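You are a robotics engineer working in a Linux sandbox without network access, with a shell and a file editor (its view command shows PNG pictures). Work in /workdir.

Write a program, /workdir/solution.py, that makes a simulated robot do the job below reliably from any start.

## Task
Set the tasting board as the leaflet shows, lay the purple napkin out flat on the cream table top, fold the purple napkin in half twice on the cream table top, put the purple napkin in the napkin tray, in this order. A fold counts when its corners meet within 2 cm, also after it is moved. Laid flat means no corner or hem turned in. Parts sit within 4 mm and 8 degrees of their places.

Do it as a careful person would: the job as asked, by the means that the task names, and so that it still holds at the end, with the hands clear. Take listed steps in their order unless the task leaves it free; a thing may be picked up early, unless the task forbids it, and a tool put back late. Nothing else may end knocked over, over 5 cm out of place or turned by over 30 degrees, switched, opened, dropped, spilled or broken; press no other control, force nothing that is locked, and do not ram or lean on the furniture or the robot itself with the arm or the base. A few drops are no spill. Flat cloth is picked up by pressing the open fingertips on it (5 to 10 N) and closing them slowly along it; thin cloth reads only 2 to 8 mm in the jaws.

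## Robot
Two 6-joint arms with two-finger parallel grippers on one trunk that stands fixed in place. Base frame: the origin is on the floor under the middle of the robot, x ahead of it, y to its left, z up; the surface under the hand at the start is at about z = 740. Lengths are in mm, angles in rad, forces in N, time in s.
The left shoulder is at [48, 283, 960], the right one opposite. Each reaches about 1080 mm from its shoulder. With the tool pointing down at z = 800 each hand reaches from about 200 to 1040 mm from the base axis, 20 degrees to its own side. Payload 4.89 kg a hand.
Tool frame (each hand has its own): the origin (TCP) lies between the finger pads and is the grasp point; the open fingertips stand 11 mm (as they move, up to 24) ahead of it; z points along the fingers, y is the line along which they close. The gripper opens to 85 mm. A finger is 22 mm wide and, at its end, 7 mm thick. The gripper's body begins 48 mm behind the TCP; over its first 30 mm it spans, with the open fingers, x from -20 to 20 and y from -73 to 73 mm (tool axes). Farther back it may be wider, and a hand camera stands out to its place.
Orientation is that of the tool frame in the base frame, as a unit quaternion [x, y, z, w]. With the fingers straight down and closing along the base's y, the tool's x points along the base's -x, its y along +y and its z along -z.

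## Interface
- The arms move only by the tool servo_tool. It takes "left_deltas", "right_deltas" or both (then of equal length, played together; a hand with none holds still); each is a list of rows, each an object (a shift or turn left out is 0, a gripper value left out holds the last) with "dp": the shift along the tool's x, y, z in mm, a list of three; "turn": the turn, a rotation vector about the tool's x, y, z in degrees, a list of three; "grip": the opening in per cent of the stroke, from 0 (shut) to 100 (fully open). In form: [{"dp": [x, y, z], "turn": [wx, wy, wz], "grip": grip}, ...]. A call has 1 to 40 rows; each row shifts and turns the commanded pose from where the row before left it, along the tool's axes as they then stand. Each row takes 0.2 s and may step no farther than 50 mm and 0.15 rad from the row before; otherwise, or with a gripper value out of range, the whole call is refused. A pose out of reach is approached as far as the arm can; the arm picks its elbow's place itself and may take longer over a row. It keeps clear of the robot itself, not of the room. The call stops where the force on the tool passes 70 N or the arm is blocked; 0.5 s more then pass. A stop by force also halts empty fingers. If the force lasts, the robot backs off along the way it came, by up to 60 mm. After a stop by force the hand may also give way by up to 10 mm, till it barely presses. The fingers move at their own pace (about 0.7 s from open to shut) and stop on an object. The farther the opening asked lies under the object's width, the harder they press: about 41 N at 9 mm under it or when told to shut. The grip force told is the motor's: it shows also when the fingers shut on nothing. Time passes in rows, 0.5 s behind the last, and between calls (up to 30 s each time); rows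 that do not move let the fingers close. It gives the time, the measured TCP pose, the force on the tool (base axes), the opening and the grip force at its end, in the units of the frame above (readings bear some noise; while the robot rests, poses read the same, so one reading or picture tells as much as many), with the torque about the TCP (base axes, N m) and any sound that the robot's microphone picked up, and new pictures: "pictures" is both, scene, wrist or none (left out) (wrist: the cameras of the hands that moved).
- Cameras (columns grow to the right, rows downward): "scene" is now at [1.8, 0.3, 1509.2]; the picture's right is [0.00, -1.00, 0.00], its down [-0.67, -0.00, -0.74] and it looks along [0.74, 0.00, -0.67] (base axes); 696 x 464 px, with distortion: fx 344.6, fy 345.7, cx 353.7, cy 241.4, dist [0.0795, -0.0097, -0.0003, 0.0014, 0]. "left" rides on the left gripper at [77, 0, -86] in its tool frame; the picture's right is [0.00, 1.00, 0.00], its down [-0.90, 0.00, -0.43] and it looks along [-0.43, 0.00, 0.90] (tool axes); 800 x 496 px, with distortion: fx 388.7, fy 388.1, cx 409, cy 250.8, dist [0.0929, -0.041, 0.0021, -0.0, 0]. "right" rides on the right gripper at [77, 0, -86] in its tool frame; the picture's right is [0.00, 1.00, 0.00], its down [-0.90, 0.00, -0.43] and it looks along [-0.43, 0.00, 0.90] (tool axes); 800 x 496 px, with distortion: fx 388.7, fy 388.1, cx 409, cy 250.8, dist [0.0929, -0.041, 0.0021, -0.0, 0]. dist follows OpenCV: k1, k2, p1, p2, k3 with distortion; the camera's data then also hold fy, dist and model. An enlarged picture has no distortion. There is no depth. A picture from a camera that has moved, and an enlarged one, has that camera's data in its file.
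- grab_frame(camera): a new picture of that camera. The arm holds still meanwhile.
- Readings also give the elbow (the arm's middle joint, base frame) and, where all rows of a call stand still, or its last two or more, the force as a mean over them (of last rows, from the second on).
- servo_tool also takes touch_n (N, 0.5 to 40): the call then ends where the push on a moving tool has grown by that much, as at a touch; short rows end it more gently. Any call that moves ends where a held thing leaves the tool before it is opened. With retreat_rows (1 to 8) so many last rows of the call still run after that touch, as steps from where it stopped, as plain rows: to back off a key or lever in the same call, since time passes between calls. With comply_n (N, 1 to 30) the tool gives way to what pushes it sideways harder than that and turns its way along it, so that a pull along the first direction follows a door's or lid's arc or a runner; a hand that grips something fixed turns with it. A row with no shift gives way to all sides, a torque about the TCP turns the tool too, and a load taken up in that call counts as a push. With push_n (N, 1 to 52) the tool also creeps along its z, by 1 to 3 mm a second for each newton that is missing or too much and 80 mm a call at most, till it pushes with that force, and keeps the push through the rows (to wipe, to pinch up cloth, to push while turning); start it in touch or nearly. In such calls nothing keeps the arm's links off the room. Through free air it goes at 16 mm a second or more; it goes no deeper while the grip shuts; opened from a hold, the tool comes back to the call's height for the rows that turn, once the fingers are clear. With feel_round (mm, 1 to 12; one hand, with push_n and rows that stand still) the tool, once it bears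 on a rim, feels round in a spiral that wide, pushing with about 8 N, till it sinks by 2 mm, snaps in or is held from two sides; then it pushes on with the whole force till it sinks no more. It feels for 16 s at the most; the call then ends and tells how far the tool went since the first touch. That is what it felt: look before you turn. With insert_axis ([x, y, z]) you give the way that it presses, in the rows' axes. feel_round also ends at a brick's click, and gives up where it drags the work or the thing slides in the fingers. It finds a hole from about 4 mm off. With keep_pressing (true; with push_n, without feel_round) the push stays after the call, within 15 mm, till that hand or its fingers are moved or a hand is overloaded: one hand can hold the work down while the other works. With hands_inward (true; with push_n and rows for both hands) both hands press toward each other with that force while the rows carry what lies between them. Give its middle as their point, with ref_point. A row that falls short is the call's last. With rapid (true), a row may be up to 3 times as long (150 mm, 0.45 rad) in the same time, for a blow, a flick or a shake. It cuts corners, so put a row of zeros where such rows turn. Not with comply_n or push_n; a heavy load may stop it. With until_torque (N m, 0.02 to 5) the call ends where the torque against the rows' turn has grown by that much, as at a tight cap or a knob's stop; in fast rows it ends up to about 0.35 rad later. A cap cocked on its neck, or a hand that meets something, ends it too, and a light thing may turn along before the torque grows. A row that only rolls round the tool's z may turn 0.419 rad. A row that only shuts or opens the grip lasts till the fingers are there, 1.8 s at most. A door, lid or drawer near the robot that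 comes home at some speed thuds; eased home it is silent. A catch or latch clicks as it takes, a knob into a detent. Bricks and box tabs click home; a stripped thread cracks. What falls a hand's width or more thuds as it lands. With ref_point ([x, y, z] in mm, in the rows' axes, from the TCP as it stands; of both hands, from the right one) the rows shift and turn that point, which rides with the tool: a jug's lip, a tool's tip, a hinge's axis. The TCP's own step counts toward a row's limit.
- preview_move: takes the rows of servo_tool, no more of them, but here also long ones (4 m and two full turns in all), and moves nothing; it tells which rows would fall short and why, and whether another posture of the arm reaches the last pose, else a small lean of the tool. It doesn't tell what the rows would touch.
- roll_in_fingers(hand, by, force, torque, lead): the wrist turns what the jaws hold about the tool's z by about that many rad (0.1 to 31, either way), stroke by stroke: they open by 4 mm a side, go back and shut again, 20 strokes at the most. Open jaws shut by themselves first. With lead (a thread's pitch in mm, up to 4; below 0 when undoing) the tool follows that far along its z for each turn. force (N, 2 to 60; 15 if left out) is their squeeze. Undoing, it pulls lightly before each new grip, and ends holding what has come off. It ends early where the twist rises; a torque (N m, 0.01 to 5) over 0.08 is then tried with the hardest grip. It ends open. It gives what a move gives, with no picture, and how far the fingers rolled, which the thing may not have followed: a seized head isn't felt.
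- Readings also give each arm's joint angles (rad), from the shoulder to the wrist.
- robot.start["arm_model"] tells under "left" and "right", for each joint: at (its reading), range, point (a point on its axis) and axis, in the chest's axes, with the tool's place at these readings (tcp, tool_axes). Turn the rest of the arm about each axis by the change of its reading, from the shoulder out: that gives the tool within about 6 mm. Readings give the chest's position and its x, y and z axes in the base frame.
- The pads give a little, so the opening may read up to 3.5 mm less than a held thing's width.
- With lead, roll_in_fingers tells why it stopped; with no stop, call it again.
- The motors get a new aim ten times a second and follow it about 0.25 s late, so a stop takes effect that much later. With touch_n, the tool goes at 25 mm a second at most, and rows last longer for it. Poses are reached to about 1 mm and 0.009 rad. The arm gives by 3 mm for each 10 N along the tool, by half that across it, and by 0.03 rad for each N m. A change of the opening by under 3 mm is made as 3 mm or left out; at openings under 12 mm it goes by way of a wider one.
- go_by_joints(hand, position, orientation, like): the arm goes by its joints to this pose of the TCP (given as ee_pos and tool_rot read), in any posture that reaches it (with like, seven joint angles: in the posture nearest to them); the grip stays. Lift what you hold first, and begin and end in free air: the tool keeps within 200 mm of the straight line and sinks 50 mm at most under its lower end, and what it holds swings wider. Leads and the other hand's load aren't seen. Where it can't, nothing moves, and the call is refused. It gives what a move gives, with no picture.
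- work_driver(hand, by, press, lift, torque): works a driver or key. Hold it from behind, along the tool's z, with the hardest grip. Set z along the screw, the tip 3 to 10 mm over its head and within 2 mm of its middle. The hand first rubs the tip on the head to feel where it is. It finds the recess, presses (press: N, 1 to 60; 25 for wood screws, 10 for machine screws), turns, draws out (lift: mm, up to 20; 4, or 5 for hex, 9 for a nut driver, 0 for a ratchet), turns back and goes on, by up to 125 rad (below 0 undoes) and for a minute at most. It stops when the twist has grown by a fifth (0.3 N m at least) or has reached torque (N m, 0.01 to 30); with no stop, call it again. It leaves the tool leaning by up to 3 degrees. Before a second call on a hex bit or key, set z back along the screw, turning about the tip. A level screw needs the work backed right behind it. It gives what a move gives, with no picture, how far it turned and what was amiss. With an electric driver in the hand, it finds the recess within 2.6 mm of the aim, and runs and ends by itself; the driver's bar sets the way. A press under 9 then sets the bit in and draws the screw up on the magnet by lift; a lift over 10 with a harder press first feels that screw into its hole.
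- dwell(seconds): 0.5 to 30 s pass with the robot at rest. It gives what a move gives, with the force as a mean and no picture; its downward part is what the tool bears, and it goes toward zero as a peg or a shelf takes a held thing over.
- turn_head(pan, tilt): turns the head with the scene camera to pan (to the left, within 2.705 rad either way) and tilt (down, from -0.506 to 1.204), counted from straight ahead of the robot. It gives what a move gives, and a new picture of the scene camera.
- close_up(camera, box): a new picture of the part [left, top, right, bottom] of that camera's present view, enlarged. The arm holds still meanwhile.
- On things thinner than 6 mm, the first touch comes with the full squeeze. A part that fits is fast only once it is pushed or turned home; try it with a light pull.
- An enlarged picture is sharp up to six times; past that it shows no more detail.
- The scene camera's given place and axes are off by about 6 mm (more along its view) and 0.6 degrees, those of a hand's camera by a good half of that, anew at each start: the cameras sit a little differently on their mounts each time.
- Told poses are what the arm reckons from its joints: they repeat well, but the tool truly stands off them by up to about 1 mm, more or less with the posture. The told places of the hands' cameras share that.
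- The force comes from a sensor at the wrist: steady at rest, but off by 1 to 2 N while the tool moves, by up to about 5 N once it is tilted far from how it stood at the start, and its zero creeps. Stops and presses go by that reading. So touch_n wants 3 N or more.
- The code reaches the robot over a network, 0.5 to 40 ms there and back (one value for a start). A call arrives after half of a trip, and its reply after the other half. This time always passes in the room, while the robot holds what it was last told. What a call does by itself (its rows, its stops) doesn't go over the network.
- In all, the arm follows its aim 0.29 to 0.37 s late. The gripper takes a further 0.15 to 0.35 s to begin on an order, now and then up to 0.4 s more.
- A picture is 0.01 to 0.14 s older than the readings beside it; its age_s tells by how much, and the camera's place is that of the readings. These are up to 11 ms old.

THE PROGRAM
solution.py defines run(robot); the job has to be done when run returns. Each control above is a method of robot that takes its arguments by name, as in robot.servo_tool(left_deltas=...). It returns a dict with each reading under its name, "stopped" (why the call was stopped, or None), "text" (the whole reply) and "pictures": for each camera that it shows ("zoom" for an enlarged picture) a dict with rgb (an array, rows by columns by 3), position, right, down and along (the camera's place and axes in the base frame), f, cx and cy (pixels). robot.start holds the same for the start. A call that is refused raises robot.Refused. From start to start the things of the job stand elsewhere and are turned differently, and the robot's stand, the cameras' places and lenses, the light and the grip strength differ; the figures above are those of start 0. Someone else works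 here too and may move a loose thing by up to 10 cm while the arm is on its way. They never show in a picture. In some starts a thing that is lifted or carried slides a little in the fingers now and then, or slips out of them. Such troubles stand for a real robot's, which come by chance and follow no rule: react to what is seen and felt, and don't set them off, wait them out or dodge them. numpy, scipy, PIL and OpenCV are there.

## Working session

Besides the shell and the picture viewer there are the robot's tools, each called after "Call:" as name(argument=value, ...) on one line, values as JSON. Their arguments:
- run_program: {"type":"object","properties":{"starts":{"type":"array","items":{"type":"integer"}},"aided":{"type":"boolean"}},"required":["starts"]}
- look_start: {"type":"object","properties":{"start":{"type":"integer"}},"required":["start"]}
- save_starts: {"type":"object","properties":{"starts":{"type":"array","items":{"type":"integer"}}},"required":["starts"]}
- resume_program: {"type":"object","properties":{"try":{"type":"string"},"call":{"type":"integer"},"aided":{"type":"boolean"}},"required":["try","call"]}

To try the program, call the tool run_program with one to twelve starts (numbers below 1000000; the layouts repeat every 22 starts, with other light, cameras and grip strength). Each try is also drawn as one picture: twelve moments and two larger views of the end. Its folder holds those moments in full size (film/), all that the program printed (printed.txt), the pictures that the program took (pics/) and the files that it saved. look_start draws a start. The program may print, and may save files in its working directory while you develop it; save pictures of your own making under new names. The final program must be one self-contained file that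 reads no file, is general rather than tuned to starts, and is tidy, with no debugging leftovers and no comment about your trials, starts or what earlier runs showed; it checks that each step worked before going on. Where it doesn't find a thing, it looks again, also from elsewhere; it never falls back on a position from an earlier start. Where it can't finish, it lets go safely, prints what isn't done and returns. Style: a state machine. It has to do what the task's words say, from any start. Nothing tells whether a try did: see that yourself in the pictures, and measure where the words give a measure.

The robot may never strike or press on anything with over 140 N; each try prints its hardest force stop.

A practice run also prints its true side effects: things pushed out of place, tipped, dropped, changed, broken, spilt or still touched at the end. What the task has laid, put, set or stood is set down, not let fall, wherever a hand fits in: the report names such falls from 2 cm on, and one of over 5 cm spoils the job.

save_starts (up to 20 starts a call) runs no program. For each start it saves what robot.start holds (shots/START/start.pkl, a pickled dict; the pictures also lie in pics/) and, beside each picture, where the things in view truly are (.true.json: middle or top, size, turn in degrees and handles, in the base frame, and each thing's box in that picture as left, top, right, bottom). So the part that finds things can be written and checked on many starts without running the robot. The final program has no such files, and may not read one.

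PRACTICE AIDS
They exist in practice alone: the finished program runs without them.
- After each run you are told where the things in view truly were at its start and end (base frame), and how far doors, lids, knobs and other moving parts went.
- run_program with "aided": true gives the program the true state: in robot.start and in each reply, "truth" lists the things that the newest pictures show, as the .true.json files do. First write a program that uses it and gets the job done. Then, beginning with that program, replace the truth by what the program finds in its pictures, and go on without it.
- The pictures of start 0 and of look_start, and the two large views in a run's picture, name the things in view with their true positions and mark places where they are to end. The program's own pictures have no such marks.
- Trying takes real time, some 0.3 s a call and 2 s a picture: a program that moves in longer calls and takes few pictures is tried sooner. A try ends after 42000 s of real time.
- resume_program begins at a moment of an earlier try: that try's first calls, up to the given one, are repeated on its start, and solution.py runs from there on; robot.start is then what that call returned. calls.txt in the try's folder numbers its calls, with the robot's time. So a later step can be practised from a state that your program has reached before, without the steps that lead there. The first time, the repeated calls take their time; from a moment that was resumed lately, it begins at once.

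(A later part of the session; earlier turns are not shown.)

```bash
cd /workdir; ls; ls src dev; wc -l src/* dev/*; cat dev/build.sh; cat src/a_head.py src/b_see.py
```

```text
__pycache__
dev
pics
runs
shots
solution.py
src
start0
dev:
base0.py
base1.py
build.sh
cl1.py
cl2.py
cl3.py
cl4.py
cl5.py
cl6.py
cl7.py
cl8.py
cl9.py
colstat.py
dbg.py
geo.py
layouts.py
mounts.pkl
room.py
runs.py
sheet.py
sub.py
t_close.py
t_cloth.py
t_find.py
t_fing.py
t_fing2.py
t_heap.py
t_mask.py
t_mount.py
t_room.py
t_survey.py
x1.py
x2.py
x3.py
xc.py

src:
a_head.py
b_see.py
c_find.py
c_look.py
d_arm.py
e_plan.py
f_job.py
g_cloth.py
z_run.py
   107 src/a_head.py
   177 src/b_see.py
   175 src/c_find.py
    57 src/c_look.py
   172 src/d_arm.py
    56 src/e_plan.py
   403 src/f_job.py
    92 src/g_cloth.py
    31 src/z_run.py
    43 dev/base0.py
    78 dev/base1.py
     5 dev/build.sh
    60 dev/cl1.py
    81 dev/cl2.py
    36 dev/cl3.py
    90 dev/cl4.py
    84 dev/cl5.py
    99 dev/cl6.py
   126 dev/cl7.py
   138 dev/cl8.py
   145 dev/cl9.py
    23 dev/colstat.py
    44 dev/dbg.py
    22 dev/geo.py
    24 dev/layouts.py
    13 dev/mounts.pkl
    33 dev/room.py
    33 dev/runs.py
    12 dev/sheet.py
     4 dev/sub.py
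    32 dev/t_close.py
    21 dev/t_cloth.py
    28 dev/t_find.py
    21 dev/t_fing.py
    14 dev/t_fing2.py
    16 dev/t_heap.py
    13 dev/t_mask.py
    38 dev/t_mount.py
    16 dev/t_room.py
    20 dev/t_survey.py
    47 dev/x1.py
    57 dev/x2.py
    82 dev/x3.py
    55 dev/xc.py
  2923 total
#!/bin/bash
# build.sh [experiment files...] ; no argument: the final program
cd /workdir
if [ $# -eq 0 ]; then cat src/*.py | grep -v '#DBG' > solution.py; else cat src/*.py dev/dbg.py "$@" > solution.py; fi
python3 -m py_compile solution.py && wc -l solution.py
"""Set the tasting board, then spread, fold and stow the purple napkin.

Lengths are in mm and angles in degrees. A flat pose is (x, y, yaw) in the base frame.
"""
from collections import Counter, namedtuple
from itertools import combinations, permutations, product

import cv2
import numpy as np
from scipy.spatial.transform import Rotation

HANDS = ("left", "right")
SIDE = {"left": 1, "right": -1}
COLOURS = ("green", "blue", "yellow", "red")
AHEAD, LEFT = np.array([1.0, 0.0]), np.array([0.0, 1.0])

TABLE = 740.0
TABLE_SIZE = (580.0, 1340.0)
BOARD_SIZE, BOARD_TOP, SEAT_DEPTH = (300.0, 90.0), TABLE + 22, 10.0
SEATS = (-112.5, -37.5, 37.5, 112.5)      # along the board, from the left with its slots at the back
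WELL_LINE, SLOT_LINE = -12.0, 33.4        # across the board
HOLDER_SIZE, HOLDER_FLOOR = (240.0, 50.0), TABLE + 8
SIGN_SIZE, SIGN_HEIGHT = (40.0, 5.0), 60.0
CUP_RADIUS, CUP_HEIGHT = 24.0, 38.0
TRAY_SIZE, TRAY_FLOOR, TRAY_TOP = (210.0, 210.0), TABLE + 5, TABLE + 20
NAPKIN = 290.0


class Stuck(Exception):
    """A step cannot be done."""


# ------------------------------------------------------------------ plane geometry

def length(v):
    return np.linalg.norm(v, axis=-1)


def unit(v):
    return np.asarray(v, float) / (length(v)[..., None] + 1e-9)


def heading(v):
    v = np.asarray(v, float)
    return np.degrees(np.arctan2(v[..., 1], v[..., 0]))


def along(angle):
    return np.stack([np.cos(np.radians(angle)), np.sin(np.radians(angle))], -1)


def wrap(angle, period=360):
    return (angle + period / 2) % period - period / 2


def nearest(angle, wish, period=180):
    """The equivalent of the angle that lies nearest to the wished one."""
    return wish + wrap(angle - wish, period)


def turned(points, angle):
    """Points (2-D or 3-D) turned about the vertical."""
    out = np.array(points, float)
    c, s = along(angle)
    out[..., :2] = out[..., :2] @ np.array([[c, s], [-s, c]])
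    return out


def placed(points, pose):
    """Points of a thing's own frame in the base frame."""
    out = turned(points, pose[2])
    out[..., :2] += pose[:2]
    return out


def local(points, pose):
    return turned(np.asarray(points, float)[..., :2] - pose[:2], -pose[2])


def raised(points, z):
    points = np.asarray(points, float)[..., :2]
    return np.concatenate([points, np.broadcast_to(z, points.shape[:-1])[..., None]], -1)


def rectangle(size, centre=(0, 0)):
    return np.array([[1, 1], [-1, 1], [-1, -1], [1, -1]]) * np.array(size) / 2 + centre


def circle(radius, centre=(0, 0)):
    return radius * along(np.arange(0, 360, 15)) + centre


def prism(outline, low, high):
    return np.vstack([raised(outline, low), raised(outline, high)])


def traced(outline, step):
    """Evenly spaced points along a closed outline."""
    ends = np.roll(outline, -1, 0)
    return np.vstack([np.linspace(a, b, int(length(b - a) / step) + 1, endpoint=False)
                      for a, b in zip(outline, ends)])


def gap(points, pose, size):
    """Distance of points from a rectangle; negative inside it."""
    over = np.abs(local(points, pose)) - np.array(size) / 2
    return length(np.maximum(over, 0)) + np.minimum(over.max(-1), 0)


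# ------------------------------------------------------------------ seeing

HUES = {"purple": (28, 75, 0.2), "blue": (100, 150, 0.35), "green": (-158, -108, 0.24),
        "yellow": (-97, -72, 0.45), "wood": (-68, -41, 0.25), "brown": (-44, -14, 0.18),
        "red": (-22, 8, 0.55)}            # hue from, hue to, least saturation
CELL = 4.0
GRID = np.stack(np.meshgrid(np.arange(500, 1200, CELL), np.arange(-860, 860, CELL), indexing="ij"), -1)
Fit = namedtuple("Fit", "pose support count")


class View:
    """A picture with its camera. Colours are taken relative to the cream table top."""

    def __init__(self, picture, shift=0.0):
        self.origin = np.array(picture["position"], float) + shift
        self.axes = np.array([picture["right"], picture["down"], picture["along"]], float)
        self.focal = np.array([picture["f"], picture.get("fy", picture["f"])], float)
        self.middle = np.array([picture["cx"], picture["cy"]], float)
        self.lens = np.array(picture.get("dist", np.zeros(5)), float)
        raw = np.asarray(picture["rgb"], np.float32)
        self.rgb = cv2.GaussianBlur(raw / self.cream(raw), (0, 0), 0.7)
        red, green, blue = cv2.split(np.log(self.rgb + 0.02))
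        self.hue = np.degrees(np.arctan2(blue - green, red - green))
        self.saturation = np.hypot(blue - green, red - green)
        self.light, self.peak = self.rgb.min(2), self.rgb.max(2)
        self.hidden = self.robot_parts()

    def robot_parts(self):
        """Mask of what is dark grey and reaches into the picture from its border."""
        grey = np.uint8((self.peak < 0.42) & (self.saturation < 0.24))
        _, labels = cv2.connectedComponents(cv2.morphologyEx(grey, cv2.MORPH_OPEN, np.ones((7, 7))))
        border = np.r_[labels[0], labels[-1], labels[:, 0], labels[:, -1]]
        parts = cv2.dilate(np.uint8(np.isin(labels, border[border > 0])), np.ones((9, 9)))
        return parts | cv2.dilate(parts, np.ones((31, 31))) & (self.saturation < 0.4) & (self.peak < 0.72) & (self.hue > 70)

    @staticmethod
    def cream(raw):
        pixels = raw[::3, ::3].reshape(-1, 3) + 1
        red, green, blue = pixels.T
        pale = pixels[(green > 90) & (abs(red / green - 1.1) < 0.14) & (abs(blue / green - 0.86) < 0.14)]
        if len(pale) < 200:
            return np.float32([210, 195, 165])
        low, high = np.percentile(pale[:, 1], [40, 80])
        return np.median(pale[(pale[:, 1] >= low) & (pale[:, 1] <= high)], 0)

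    def pixels(self, points):
        seen = (np.asarray(points, float) - self.origin) @ self.axes.T
        x, y = (np.clip(seen[..., i] / np.maximum(seen[..., 2], 1), -1.7, 1.7) for i in (0, 1))
        k1, k2, p1, p2, k3 = self.lens
        r2 = np.minimum(x * x + y * y, 3)
        gain = 1 + k1 * r2 + k2 * r2 ** 2 + k3 * r2 ** 3
        return self.middle + self.focal * np.stack([x * gain + 2 * p1 * x * y + p2 * (r2 + 2 * x * x),
                                                    y * gain + 2 * p2 * x * y + p1 * (r2 + 2 * y * y)], -1)

    def rays(self, pixels):
        bent = (np.asarray(pixels, float).reshape(-1, 1, 2) - self.middle) / self.focal
        return unit(raised(cv2.undistortPoints(bent, np.eye(3), self.lens).reshape(-1, 2), 1.0) @ self.axes)

    def points(self, pixels, z):
        """Where the rays through these pixels reach the height z."""
        rays = self.rays(pixels)
        return self.origin + rays * ((z - self.origin[2]) / rays[:, 2])[:, None]

    @staticmethod
    def read(image, pixels, outside=0.0):
        """Values of an image at a 2-D array of pixel places."""
        return cv2.remap(np.float32(image), np.float32(pixels), None, cv2.INTER_LINEAR, borderValue=outside)

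    def visible(self, pixels):
        return self.read(self.hidden, pixels, 1.0) < 0.01

    def hide(self, points):
        """Leave the outline of these 3-D points out of all later searches."""
        hull = cv2.convexHull(np.int32(self.pixels(points)))
        cv2.fillConvexPoly(self.hidden, hull, 1)
        cv2.polylines(self.hidden, [hull], True, 1, 7)

    def mask(self, name):
        if name == "cream":
            return (self.saturation < 0.17) & (self.light > 0.55)
        low, high, least = HUES[name]
        found = (self.hue > low) & (self.hue < high) & (self.saturation > least)
        if name == "red":
            return found & ((self.peak > 0.5) | (self.saturation > 1))
        if name == "blue":
            return found & (self.light < 0.5)
        return found & (self.peak < 0.62) if name == "brown" else found


def evidence(views, name, points, miss=-1):
    """For a 2-D array of 3-D points: 1 where the views show the colour, miss where not, 0 unseen."""
    votes = seen = 0.0
    for view in views:
        pixels = view.pixels(points)
        visible = view.visible(pixels)
        votes = votes + visible * (miss + (1 - miss) * view.read(view.mask(name), pixels))
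        seen = seen + visible
    return np.float32(votes / np.maximum(seen, 1))


def best_match(chart, size, yaws, margin=16):
    """Score and pose of the rectangle that the chart's evidence fills best and exceeds least."""
    half = int(length(np.array(size)) / 2 + margin) // int(CELL) + 1
    cells = CELL * np.moveaxis(np.mgrid[-half:half + 1, -half:half + 1], 0, -1)
    matches = []
    for yaw in yaws:
        away = gap(cells, np.array([0, 0, yaw]), size)
        inside, around = away < 0, (away > 4) & (away < 4 + margin)
        kernel = np.float32(inside / inside.sum() - 0.5 * around / around.sum())
        score = cv2.filter2D(chart, -1, kernel, borderType=cv2.BORDER_CONSTANT)
        matches.append((score.max(), np.r_[GRID.reshape(-1, 2)[score.argmax()], yaw]))
    return max(matches, key=lambda match: match[0])


def edge_offsets(view, points, tangents, span):
    """Search across an outline for the step from dark inside to light outside.

    Gives the outline's normals in the picture, the offsets of the steps in pixels, the pixels
    per mm, which points are in view and which of them have a step.
    """
    pixels = view.pixels(points)
    normals = unit(view.pixels(points + tangents) - pixels)[:, ::-1] * [1, -1]
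    scale = view.focal[0] / np.maximum((points - view.origin) @ view.axes[2], 1)
    far = int(min(span * scale.max(), 40)) + 4
    steps = np.arange(-far, far + 0.1, 0.5)
    lines = pixels[:, None] + steps[:, None] * normals[:, None]
    profile = view.read(view.light, lines)
    rise = (profile[:, 4:] - profile[:, :-4]) * view.visible(lines[:, 2:-2])
    steps = steps[2:-2]
    near = np.exp(-0.5 * (steps / (span * scale[:, None] + 1)) ** 2)
    rows, best = np.arange(len(points)), np.clip((rise * near).argmax(1), 1, len(steps) - 2)
    before, peak, after = (rise[rows, best + i] for i in (-1, 0, 1))
    offsets = steps[best] + np.clip(0.25 * (after - before) / np.maximum(2 * peak - before - after, 1e-6), -1, 1)
    visible = view.visible(pixels[None])[0]
    return normals, offsets, scale, visible, visible & (peak > 0.035)


def silhouette(view, shape, step):
    """Points and tangents along the edges that bound a convex 3-D shape in a view."""
    seen = (shape - view.origin) @ view.axes.T
    hull = shape[cv2.convexHull(np.float32(1000 * seen[:, :2] / np.maximum(seen[:, 2:], 1)),
                                returnPoints=False).ravel()]
    points, tangents = [], []
    for a, b in zip(hull, np.roll(hull, -1, 0)):
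        count = int(length(b - a) / step) + 1
        points.append(a + (b - a) * (np.arange(count)[:, None] + 0.5) / count)
        tangents.append(np.tile(unit(b - a), (count, 1)))
    return np.vstack(points), np.vstack(tangents)


def fit(views, shapes, pose, spans=(12, 8, 4, 2, 1.5), free=(1, 1, 0, 1), step=4.0):
    """Move a thing, made of convex shapes darker than their surround, onto its edges in the views.

    free tells which of x, y, z and yaw may change; a change of z comes back as a fourth value.
    """
    state, free = np.array([pose[0], pose[1], 0, pose[2]], float), np.array(free, bool)
    support = count = 0
    for span in spans:
        slopes, misses, count = [], [], 0
        for view in views:
            parts = [silhouette(view, placed(shape, state[[0, 1, 3]]) + [0, 0, state[2]], step) for shape in shapes]
            points, tangents = (np.vstack(part) for part in zip(*parts))
            normals, offsets, scale, visible, found = edge_offsets(view, points, tangents, span)
            swing = np.radians(1) * raised(turned(points[:, :2] - state[:2], 90), 0)
            moves = [view.pixels(points + move) - view.pixels(points) for move in (*np.eye(3), swing)]
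            slopes.append(((np.stack(moves, 1) * normals[:, None]).sum(-1) / scale[:, None])[found])
            misses.append((offsets / scale)[found])
            count += visible.sum()
        slopes, misses, change = np.vstack(slopes)[:, free], np.concatenate(misses), np.zeros(free.sum())
        for tolerance in np.geomspace(span, span / 4, 6):
            weighted = slopes.T / (1 + ((misses - slopes @ change) / tolerance) ** 2) ** 2
            change = np.linalg.solve(weighted @ slopes + 0.3 * np.eye(len(change)), weighted @ misses)
        state[free] += change
        support = (abs(misses - slopes @ change) < (1.2 if len(views) == 1 else 3.5)).sum() / max(count, 1)
    return Fit(state[[0, 1, 3, 2]] if free[2] else state[[0, 1, 3]], support, count)
```

```bash
cd /workdir; cat src/c_find.py src/c_look.py
```

```text
# ------------------------------------------------------------------ finding the rigid things

BOARD_SHAPES = [prism(rectangle(BOARD_SIZE), TABLE, BOARD_TOP),
                *(raised(circle(22.5, (u, WELL_LINE)), BOARD_TOP) for u in SEATS),
                *(raised(rectangle((42, 6), (u, SLOT_LINE)), BOARD_TOP) for u in SEATS)]
HOLDER_SHAPE = prism(rectangle(HOLDER_SIZE), TABLE, HOLDER_FLOOR)
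TRAY_SHAPE = prism(rectangle(TRAY_SIZE), TABLE, TRAY_TOP)
FINGERTIP = {"near": -67.2, "far": -87.7, "depth": 97.6}      # from the hand camera, in tool axes


def cup_rim(foot):
    return raised(circle(CUP_RADIUS), foot + CUP_HEIGHT)


def cup_shape(foot=TABLE):
    return np.vstack([raised(circle(19), foot), cup_rim(foot)])


def sign_shape(foot):
    return prism(rectangle(SIGN_SIZE), foot + 8, foot + SIGN_HEIGHT)


def mount_error(views, rotation, opening):
    """How far a hand camera sits off its told place, in tool axes, from where it sees the open fingers.

    rotation is the tool's orientation at the last view.
    """
    light = cv2.resize(np.max([view.light for view in views], 0), None, fx=3, fy=3, interpolation=cv2.INTER_CUBIC)
    _, labels = cv2.connectedComponents(cv2.morphologyEx(np.uint8(light < 0.6), cv2.MORPH_OPEN, np.ones((9, 9))))
    fingers = np.uint8(np.isin(labels, labels[-1][labels[-1] > 0]))
    rows, columns = np.nonzero(cv2.morphologyEx(fingers, cv2.MORPH_GRADIENT, np.ones((3, 3))))
    rays = rotation.inv().apply(views[-1].rays((np.c_[columns, rows] - 1) / 3))
    rays = rays[rays[:, 0] > -1.02 * rays[:, 2]]
    slopes, sums = [], []
    for side in (1, -1):
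        x, y, z = rays[side * rays[:, 1] > 0].T
        if len(x) < 200:
            return None
        top, tip, flank = (np.median(v[v < np.percentile(v, 0.5) + 0.005]) for v in (-x / z, side * y / z, -side * y / x))
        slopes += [[1, 0, top], [0, side, -tip], [flank, side, 0]]
        sums += [FINGERTIP["near"] + top * FINGERTIP["depth"], opening / 2 - tip * FINGERTIP["depth"],
                 opening / 2 + flank * FINGERTIP["far"]]
    error = np.linalg.lstsq(np.array(slopes), np.array(sums), rcond=None)[0]
    sound = abs(np.array(slopes) @ error - sums).max() < 1.0 and length(error) < 14
    return error if sound else None


def find_table(views):
    """Pose of the table top, with its long side across."""
    chart = evidence(views, "cream", raised(GRID, TABLE))
    xs, ys = GRID[:, 0, 0], GRID[0, :, 1]
    front = xs[np.argmax(np.cumsum(0.3 - chart[:50, abs(ys) < 400].mean(1)))] + CELL / 2
    band = chart[(xs > front + 8) & (xs < front + 300)].mean(0)
    half = int(TABLE_SIZE[1] / 2 / CELL)
    ends = np.r_[[-1] * 4, [1] * 4, np.zeros(2 * half - 7), [1] * 4, [-1] * 4]
    return np.array([front + TABLE_SIZE[0] / 2, ys[np.correlate(band, ends, "same").argmax()], 0])


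def table_chart(views, name, z, table, miss=-1):
    return evidence(views, name, raised(GRID, z), miss) * (gap(GRID, table - [18, 0, 0], TABLE_SIZE) < -8)


def fit_board(views, pose, spans=(12, 8, 4, 2, 1.5)):
    found = fit(views, BOARD_SHAPES, pose, spans)
    log('board',found) #DBG
    return found.pose if found.support > 0.4 and found.count > 80 else None


def find_board(views, table):
    score, pose = best_match(table_chart(views, "wood", BOARD_TOP - 8, table), BOARD_SIZE, range(0, 180, 4))
    log('boardscore',score) #DBG
    if score < 0.6:
        return None
    pose = fit(views, BOARD_SHAPES[:1], pose).pose
    return fit_board(views, max((fit(views, BOARD_SHAPES, pose + [0, 0, turn], (4, 2)) for turn in (0, 180)),
                                key=lambda found: found.support).pose, (4, 2, 1.5))


def find_tray(views, table):
    score, pose = best_match(table_chart(views, "brown", TRAY_TOP - 8, table), TRAY_SIZE, range(0, 90, 4))
    return fit(views, [TRAY_SHAPE], pose).pose if score > 0.5 else None


def fit_holder(views, pose):
    found = fit(views, [HOLDER_SHAPE], pose)
    log('holder',found) #DBG
    return found.pose if found.support > 0.35 and found.count > 30 else None


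def find_holder(views, table, board):
    chart = table_chart(views, "wood", HOLDER_FLOOR, table)
    for colour in COLOURS:
        chart[table_chart(views, colour, HOLDER_FLOOR, table) > -0.5] = 0
    if board is not None:
        chart[gap(GRID, board, BOARD_SIZE) < 14] = 0
    score, pose = best_match(chart, HOLDER_SIZE, range(-180, 0, 3))
    return fit_holder(views, pose) if score > 0.4 else None


def sign_score(views, colour, pose, foot, shifts):
    """How well the views show a sign standing at the pose, for each shift along its face."""
    u = np.arange(-30, 30.1, 2)
    places = placed(np.outer(np.add.outer(shifts, u), AHEAD), pose)
    chart = evidence(views, colour, np.stack([raised(places, foot + z) for z in (22, 28, 34, 57, 58.5)]))
    weights = np.where(abs(u) < 19, 1 / 19, np.where(abs(u) > 23, -0.5 / 8, 0))
    return np.minimum(*(part.mean(0).reshape(len(shifts), -1) @ weights for part in (chart[:3], chart[3:])))


def find_sign(views, colour, holder):
    """Pose of the sign of this colour as it stands in the holder."""
    shifts = np.arange(-110, 111, 2.0)
    score = sign_score(views, colour, holder, HOLDER_FLOOR, shifts)
    log('signscore',colour,score.max()) #DBG
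    if score.max() < 0.1:
        return None
    pose = np.r_[placed(shifts[score.argmax()] * AHEAD, holder), holder[2]]
    pose = fit(views, [sign_shape(HOLDER_FLOOR)], pose, (4, 2, 1.5), (1, 1, 0, 0), 2).pose
    return np.r_[placed(local(pose, holder) * AHEAD, holder), holder[2]]


def fit_cup(views, place, foot=TABLE, spans=(8, 4, 2, 1.5)):
    found = fit(views, [cup_rim(foot)], np.r_[place, 0], spans, (1, 1, 0, 0))
    log('cup',found) #DBG
    return found.pose[:2] if found.support > 0.3 and found.count > 10 else None


def find_cup(views, colour, table, taken=()):
    """Place of the cup of this colour, found by its rim; taken are the places of other cups."""
    chart = table_chart(views, colour, TABLE + CUP_HEIGHT, table, 0)
    for place in taken:
        chart[length(GRID - place) < 28] = 0
    radius = CELL * length(np.moveaxis(np.mgrid[-10:11, -10:11], 0, -1))
    rim, around = abs(radius - CUP_RADIUS + 2) < 3, abs(radius - CUP_RADIUS - 10) < 4
    score = cv2.filter2D(chart, -1, np.float32(rim / rim.sum() - 0.5 * around / around.sum()))
    log('cupscore',colour,score.max()) #DBG
    return fit_cup(views, GRID.reshape(-1, 2)[score.argmax()]) if score.max() > 0.15 else None


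# ------------------------------------------------------------------ reading the leaflet

def find_plan(view):
    """Corners (clockwise from top left) of the leaflet's drawing of the board from above."""
    paper = cv2.morphologyEx(np.uint8(view.mask("cream")), cv2.MORPH_CLOSE, np.ones((2, 2)))
    ink = cv2.morphologyEx(1 - paper, cv2.MORPH_OPEN, np.ones((5, 5)))
    plans = []
    for contour in cv2.findContours(ink, cv2.RETR_LIST, cv2.CHAIN_APPROX_NONE)[0]:
        x, y, width, height = cv2.boundingRect(contour)
        area, inner = cv2.contourArea(contour), np.s_[y:y + height, x:x + width]
        if (width > 40 and 2.3 < width / height < 6 and area > 0.85 * np.prod(cv2.minAreaRect(contour)[1])
                and view.mask("yellow")[inner].mean() > 0.01 and paper[inner].mean() < 0.35):
            points = contour[:, 0]
            plans.append((area, points[[np.argmax(points @ way) for way in ((-1, -1), (1, -1), (1, 1), (-1, 1))]]))
    return max(plans, key=lambda plan: plan[0])[1] if plans else None


def read_plan(view, corners):
    """The colours of the signs and of the cups, in the order of SEATS."""
    tints = [view.saturation * part for part in np.moveaxis(along(view.hue), -1, 0)]
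    inks = along(np.array([np.mean(HUES[colour][:2]) for colour in COLOURS]))
    bar = np.stack(np.meshgrid(np.arange(-16, 17, 2), np.arange(-1.5, 2)), -1).reshape(-1, 2)
    ring = np.vstack([circle(radius) for radius in (21.5, 22.5, 23.5)])

    def order(patch, line, way):
        to_picture = cv2.getPerspectiveTransform(np.float32(way * rectangle(BOARD_SIZE)[[1, 0, 3, 2]]), np.float32(corners))
        pixels = cv2.perspectiveTransform(np.float32([patch + (seat, line) for seat in SEATS]), to_picture)
        fits = np.stack([view.read(tint, pixels).mean(1) for tint in tints], 1) @ inks.T
        second, best = sorted((fits[range(len(SEATS)), choice].sum(), choice) for choice in permutations(range(len(SEATS))))[-2:]
        return best[0] - second[0], [COLOURS[i] for i in best[1]]

    way = max((1, -1), key=lambda way: order(bar, SLOT_LINE, way)[0])
    margins, orders = zip(order(bar, SLOT_LINE, way), order(ring, WELL_LINE, way))
    log("margins", margins) #DBG
    return orders if min(margins) > 0.1 else None


# ------------------------------------------------------------------ seeing the napkin

Spot = namedtuple("Spot", "edge inward")  # a point of the cloth's edge and the way into the cloth
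Sheet = namedtuple("Sheet", "corners lacks bulge")


def cloth_outline(view, around, z=TABLE + 2):
    """The napkin's outline on the level z, anticlockwise in steps of 1 mm; None unless all of it is in view."""
    steps = np.arange(-300.0, 300.0)
    grid = np.stack(np.meshgrid(steps, steps, indexing="ij"), -1) + around[:2]
    pixels = view.pixels(raised(grid, z))
    tint = view.saturation * (along(view.hue) @ along(np.mean(HUES["purple"][:2])))
    purple = view.mask("purple")
    if purple.sum() < 300:
        return None
    inside = view.read(cv2.dilate(np.uint8(purple), np.ones((5, 5))) * tint, pixels) > 0.4 * np.median(tint[purple])
    inside = cv2.morphologyEx(np.uint8(inside), cv2.MORPH_CLOSE, np.ones((3, 3)))
    contours = cv2.findContours(inside, cv2.RETR_EXTERNAL, cv2.CHAIN_APPROX_NONE)[0]
    cells = max(contours, key=cv2.contourArea, default=np.zeros((1, 1, 2), np.int32))[:, 0]
    if cv2.contourArea(cells) < 5000:
        return None
    outline = grid[cells[:, 1], cells[:, 0]]
    way = np.r_[0, np.cumsum(length(np.diff(outline, axis=0, append=outline[:1])))]
    outline = np.stack([np.interp(np.arange(0, way[-1]), way[:-1], part) for part in outline.T], 1)
    outline = np.mean([np.roll(outline, shift, 0) for shift in (-1, 0, 1)], 0)
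    return outline if cv2.contourArea(np.float32(outline), oriented=True) > 0 else outline[::-1]


def straight_part(points):
    """Middle, direction and greatest deviation of the line through points."""
    middle = points.mean(0)
    direction = np.linalg.svd(points - middle, full_matrices=False)[2][0]
    direction *= np.sign(direction @ (points[-1] - points[0]))
    return middle, direction, abs((points - middle) @ turned(direction, 90)).max()


def crossing(first, second):
    """Where two lines, each a point and a direction, meet."""
    steps = np.linalg.lstsq(np.c_[first[1], -second[1]], second[0] - first[0], rcond=None)[0]
    return first[0] + steps[0] * first[1]


def four_sided(outline):
    """The outline as a Sheet: its corners, anticlockwise, by how much the cloth falls short of each,
    and how far it strays from the straight sides.
    """
    centre, size, yaw = cv2.minAreaRect(np.float32(outline))
    corners = []
    for diagonal in along(yaw + np.arange(45, 360, 90)):
        ring = np.roll(outline, -np.argmax(outline @ diagonal), 0)
        corners.append(crossing(straight_part(ring[-70:-24]), straight_part(ring[24:70])))
    corners = np.array(corners)
    away = length(outline[:, None] - corners)
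    sides = length(outline[::3, None] - traced(corners, 3)).min(1)
    return Sheet(corners, away.min(0), sides[away[::3].min(1) > 24].max(initial=0))
```

```bash
cd /workdir; cat src/d_arm.py src/e_plan.py
```

```text
# ------------------------------------------------------------------ the arms

SHOULDERS = {"left": np.array([60.0, 420.0]), "right": np.array([60.0, -420.0])}
SHOULDER_HEIGHT, ARM_LENGTH, WRIST_OFFSET, WRIST_LINK, TOOL_LENGTH = 960.0, 810.0, 134.0, 100.0, 266.0
TIP_AHEAD, STROKE = 24.0, 85.0
FREE_HEIGHT = TABLE + 130                 # fingertips pass over everything at this height
DOWN = Rotation.from_quat([0, 1, 0, 0])
Block = namedtuple("Block", "pose size radius top")


class Pose(namedtuple("Pose", "tip yaw lean")):
    """A hand: the place of its shut fingertips, its turn, and how its fingers lean from straight down.

    At yaw 0 the fingers close along y and the camera is on the robot's side.
    """

    @property
    def rotation(self):
        lean = Rotation.from_rotvec(np.radians([self.lean[1], -self.lean[0], 0]))
        return lean * Rotation.from_euler("z", self.yaw, degrees=True) * DOWN

    @property
    def axis(self):
        tilt = np.radians(length(self.lean))
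        return np.r_[np.sin(tilt) * unit(self.lean), -np.cos(tilt)]

    def at(self, place=None, z=None):
        return self._replace(tip=raised(self.tip if place is None else place, self.tip[2] if z is None else z))

    def toward(self, other, share):
        return Pose(*(a + (b - a) * share for a, b in zip(self, other)))


def hand_pose(place, z, yaw=0.0, lean=(0, 0)):
    return Pose(raised(place, z), float(yaw), np.array(lean, float))


def overreach(hand, pose):
    """By how much a pose lies beyond the arm's reach; negative within it."""
    wrist = pose.tip - TOOL_LENGTH * pose.axis
    out = wrist[:2] - SHOULDERS[hand]
    span = np.sqrt(max(out @ out - WRIST_OFFSET ** 2, 1.0))
    plane = heading(out) + SIDE[hand] * np.degrees(np.arctan2(WRIST_OFFSET, span))
    link = WRIST_LINK * unit([-pose.axis[2], pose.axis[:2] @ along(plane)])
    return length(np.array([span, wrist[2] - SHOULDER_HEIGHT]) - link) - ARM_LENGTH


def within_reach(hand, pose):
    """The pose, leaning outward as far as the arm needs to get there."""
    outward = unit(pose.tip[:2] - SHOULDERS[hand])
    for tilt in range(0, 46):
        leaning = pose._replace(lean=pose.lean + tilt * outward)
        if overreach(hand, leaning) < -6:
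            break
    return leaning


def hand_points(pose, opening):
    """Points on the underside of the fingers, the gripper's body and its camera."""
    half = opening / 2
    tip = 10.5 + 57 * (np.sqrt(1 - ((half - 5) / 57) ** 2) - 0.755)
    rings = ((11, half, tip), (11, half + 8, tip), (11, half + 13, tip - 18), (14, half + 24, tip - 40),
             (20, 0, -48), (20, 37, -48), (20, 73, -48))
    points = [(x * wide, y * out, z) for wide, out, z in rings for x in (-1, 0, 1) for y in (-1, 1)]
    points += [(x, y, -68) for x in (55, 100) for y in (-25, 25)]
    return pose.tip + pose.rotation.apply(np.array(points) - [0, 0, TIP_AHEAD])


def clearance(points, blocks):
    """Least sideways distance of 3-D points from the blocks that reach up to them."""
    least = np.inf
    for block in blocks:
        low = points[points[:, 2] < block.top + 4]
        if len(low):
            least = min(least, gap(low, block.pose, block.size).min() - block.radius)
    return least


class Arms:
    """Moves the hands along paths of Poses and takes pictures."""

    def __init__(self, robot):
        self.robot, self.reading = robot, robot.start
        self.sunk = dict.fromkeys(HANDS, 0.0)
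        self.mount = {hand: np.zeros(3) for hand in HANDS}

    def pose(self, hand):
        rotation = Rotation.from_quat(self.reading[hand + "_tool_rot"])
        axis = rotation.apply([0, 0, 1])
        tip = np.array(self.reading[hand + "_ee_pos"]) + TIP_AHEAD * axis
        lean = np.degrees(np.arccos(np.clip(-axis[2], -1, 1))) * unit(axis[:2])
        yaw = np.degrees((Pose(tip, 0, lean).rotation.inv() * rotation).as_rotvec()[2])
        return Pose(tip, nearest(-yaw, heading(tip[:2] - SHOULDERS[hand]), 360), lean)

    def width(self, hand):
        return self.reading[hand + "_grip_width"]

    def holds(self, hand, least, most):
        return least < self.width(hand) < most and self.reading[hand + "_grasp_force"] > 8

    def servo(self, rows, **options):
        """Play rows of the tool's own steps; tells whether they ran to their end."""
        self.reading = self.robot.servo_tool(**{hand + "_deltas": rows[hand] for hand in rows}, **options)
        for hand in rows:
            self.sunk[hand] = 0.3 * options.get("push_n", 0)
        return not self.reading["stopped"]

    def follow(self, paths, step=48.0, grip=None, **options):
        """Lead each hand through its Poses, the hands in time with each other."""
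        now = {hand: self.pose(hand) for hand in paths}
        now = {hand: pose._replace(tip=pose.tip + self.sunk[hand] * pose.axis) for hand, pose in now.items()}
        rows = {hand: [] for hand in paths}
        for goals in zip(*paths.values()):
            legs = {hand: (now[hand], goal) for hand, goal in zip(paths, goals)}
            turns = {hand: abs(b.yaw - a.yaw) + length(b.lean - a.lean) for hand, (a, b) in legs.items()}
            count = int(max(max(length(b.tip - a.tip) / min(step, 45), turns[hand] / 8)
                            for hand, (a, b) in legs.items())) + 1
            for i, (hand, (a, b)) in product(range(count), legs.items()):
                before, after = now[hand], a.toward(b, (i + 1) / count)
                shift = after.tip - before.tip - TIP_AHEAD * (after.axis - before.axis)
                rows[hand].append({"dp": before.rotation.inv().apply(shift).tolist(),
                                   "turn": np.degrees((before.rotation.inv() * after.rotation).as_rotvec()).tolist(),
                                   **({} if grip is None else {"grip": 100 * grip / STROKE})})
                now[hand] = after
        total = len(rows[next(iter(rows))])
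        return all(self.servo({hand: rows[hand][i:i + 40] for hand in rows}, **options) for i in range(0, total, 40))

    def move(self, hand, *poses, **options):
        return self.follow({hand: poses}, **options)

    def settle(self, hand, pose):
        """Take out what is left of the way to a pose."""
        now = self.pose(hand)
        if length(now.tip - pose.tip) > 1.8 or abs(now.yaw - pose.yaw) + length(now.lean - pose.lean) > 1:
            self.move(hand, pose, step=10)

    def travel(self, hand, goal, height=FREE_HEIGHT, **options):
        """Go up, over and down to a pose."""
        now = self.pose(hand)
        first, last = (pose if pose.tip[2] >= height else within_reach(hand, pose.at(z=height)) for pose in (now, goal))
        path = [first] * (first is not now) + [last] + [goal] * (last is not goal)
        return self.move(hand, *path, **options)

    def park(self, *hands):
        for hand in hands:
            home = hand_pose((560, SIDE[hand] * 470), TABLE + 260)
            if length(self.pose(hand).tip - home.tip) > 10:
                self.travel(hand, home)

    def grip(self, hand, opening):
        self.servo({hand: [{"grip": 100 * opening / STROKE}]})

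    def view(self, hand, picture):
        return View(picture, self.pose(hand).rotation.apply(self.mount[hand]))

    def picture(self, camera):
        if camera == "scene":
            return self.robot.grab_frame(camera=camera)["pictures"][camera]
        self.servo({camera: [{}]}, pictures="wrist")
        return self.reading["pictures"][camera]

    def look(self, hand):
        return self.view(hand, self.picture(hand))

    def enlarged(self, camera, view, pixels, margin):
        """A close-up of the part of a camera's view that holds these pixels."""
        size = np.array(view.light.shape[::-1])
        box = np.r_[np.clip(pixels.min(0) - margin, 0, size - 20), np.clip(pixels.max(0) + margin, 20, size)]
        picture = self.robot.close_up(camera=camera, box=[int(value) for value in box])["pictures"]["zoom"]
        return View(picture) if camera == "scene" else self.view(camera, picture)


# ------------------------------------------------------------------ planning the board's way

WEBS = {0.0: 66, 75.0: 66, -75.0: 66, 141.0: 50, -141.0: 50}      # walls beside the wells: opening to take them
WEB_DIP = 8.5
TILTS = (0, 10, -10, 20, -20, 30, -30, 38, -38, 45, -45)
Hold = namedtuple("Hold", "hand web tilt")


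def board_hand(board, hold, lift=0.0):
    """The hand that holds a wall of the board, leaning across it, its lowest corner dipped in a well."""
    tilt = np.radians(max(abs(hold.tilt), 1e-3))
    ahead, behind = min(WEB_DIP / np.tan(tilt), 22 * np.cos(tilt)), WEB_DIP * np.tan(tilt)
    across = WELL_LINE + np.sign(hold.tilt) * (11 * np.cos(tilt) - (ahead - behind) / 2)
    return hand_pose(placed((hold.web, across), board), BOARD_TOP - WEB_DIP + 11 * np.sin(tilt) + lift,
                     board[2] + 90, hold.tilt * along(board[2] + 90))


def board_way(start, end, count=10):
    return np.linspace(start, np.r_[end[:2], nearest(end[2], start[2])], count)


def holds_along(way, holds, lift=0.0):
    """The first of the holds that can take the board at the way's start and lead it to the end."""
    for hold in holds:
        if all(overreach(hold.hand, board_hand(board, hold, height)) < -3
               for board, height in ((way[0], max(lift, 25)), (way[-1], max(lift, 25)), (way[len(way) // 2], lift))):
            return hold
    return None


def board_room(board, blocks, table):
    """Least distance of the board from the blocks and from the table's edges."""
    outline = placed(traced(rectangle(BOARD_SIZE), 15), board)
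    inside = min((gap(block.pose[:2], board, BOARD_SIZE) - block.radius for block in blocks), default=np.inf)
    return min(clearance(raised(outline, TABLE), blocks), inside, -gap(outline, table, TABLE_SIZE).max())


def plan_slide(board, blocks, table, carry, holds):
    """A hold and a straight way that slide the board to where the carrying hold reaches it best."""
    def cost(pose):
        return (max(min(overreach(hold.hand, board_hand(pose, hold, 90)) for hold in carry), -12)
                + 0.04 * length(pose[:2] - board[:2]) + 0.15 * abs(pose[2] - board[2]))

    steps = product(range(-140, 21, 20), range(-240, 81, 20), range(-50, 51, 10))
    margin = min(board_room(board, blocks, table) - 3, 14)
    for end in sorted((board + step for step in steps), key=cost):
        if cost(end) > cost(board) - 5:
            break
        way = board_way(board, end)
        if all(board_room(pose, blocks, table) > margin for pose in way[::-1]):
            hold = holds_along(way, holds)
            if hold:
                return hold, way
    return None
```

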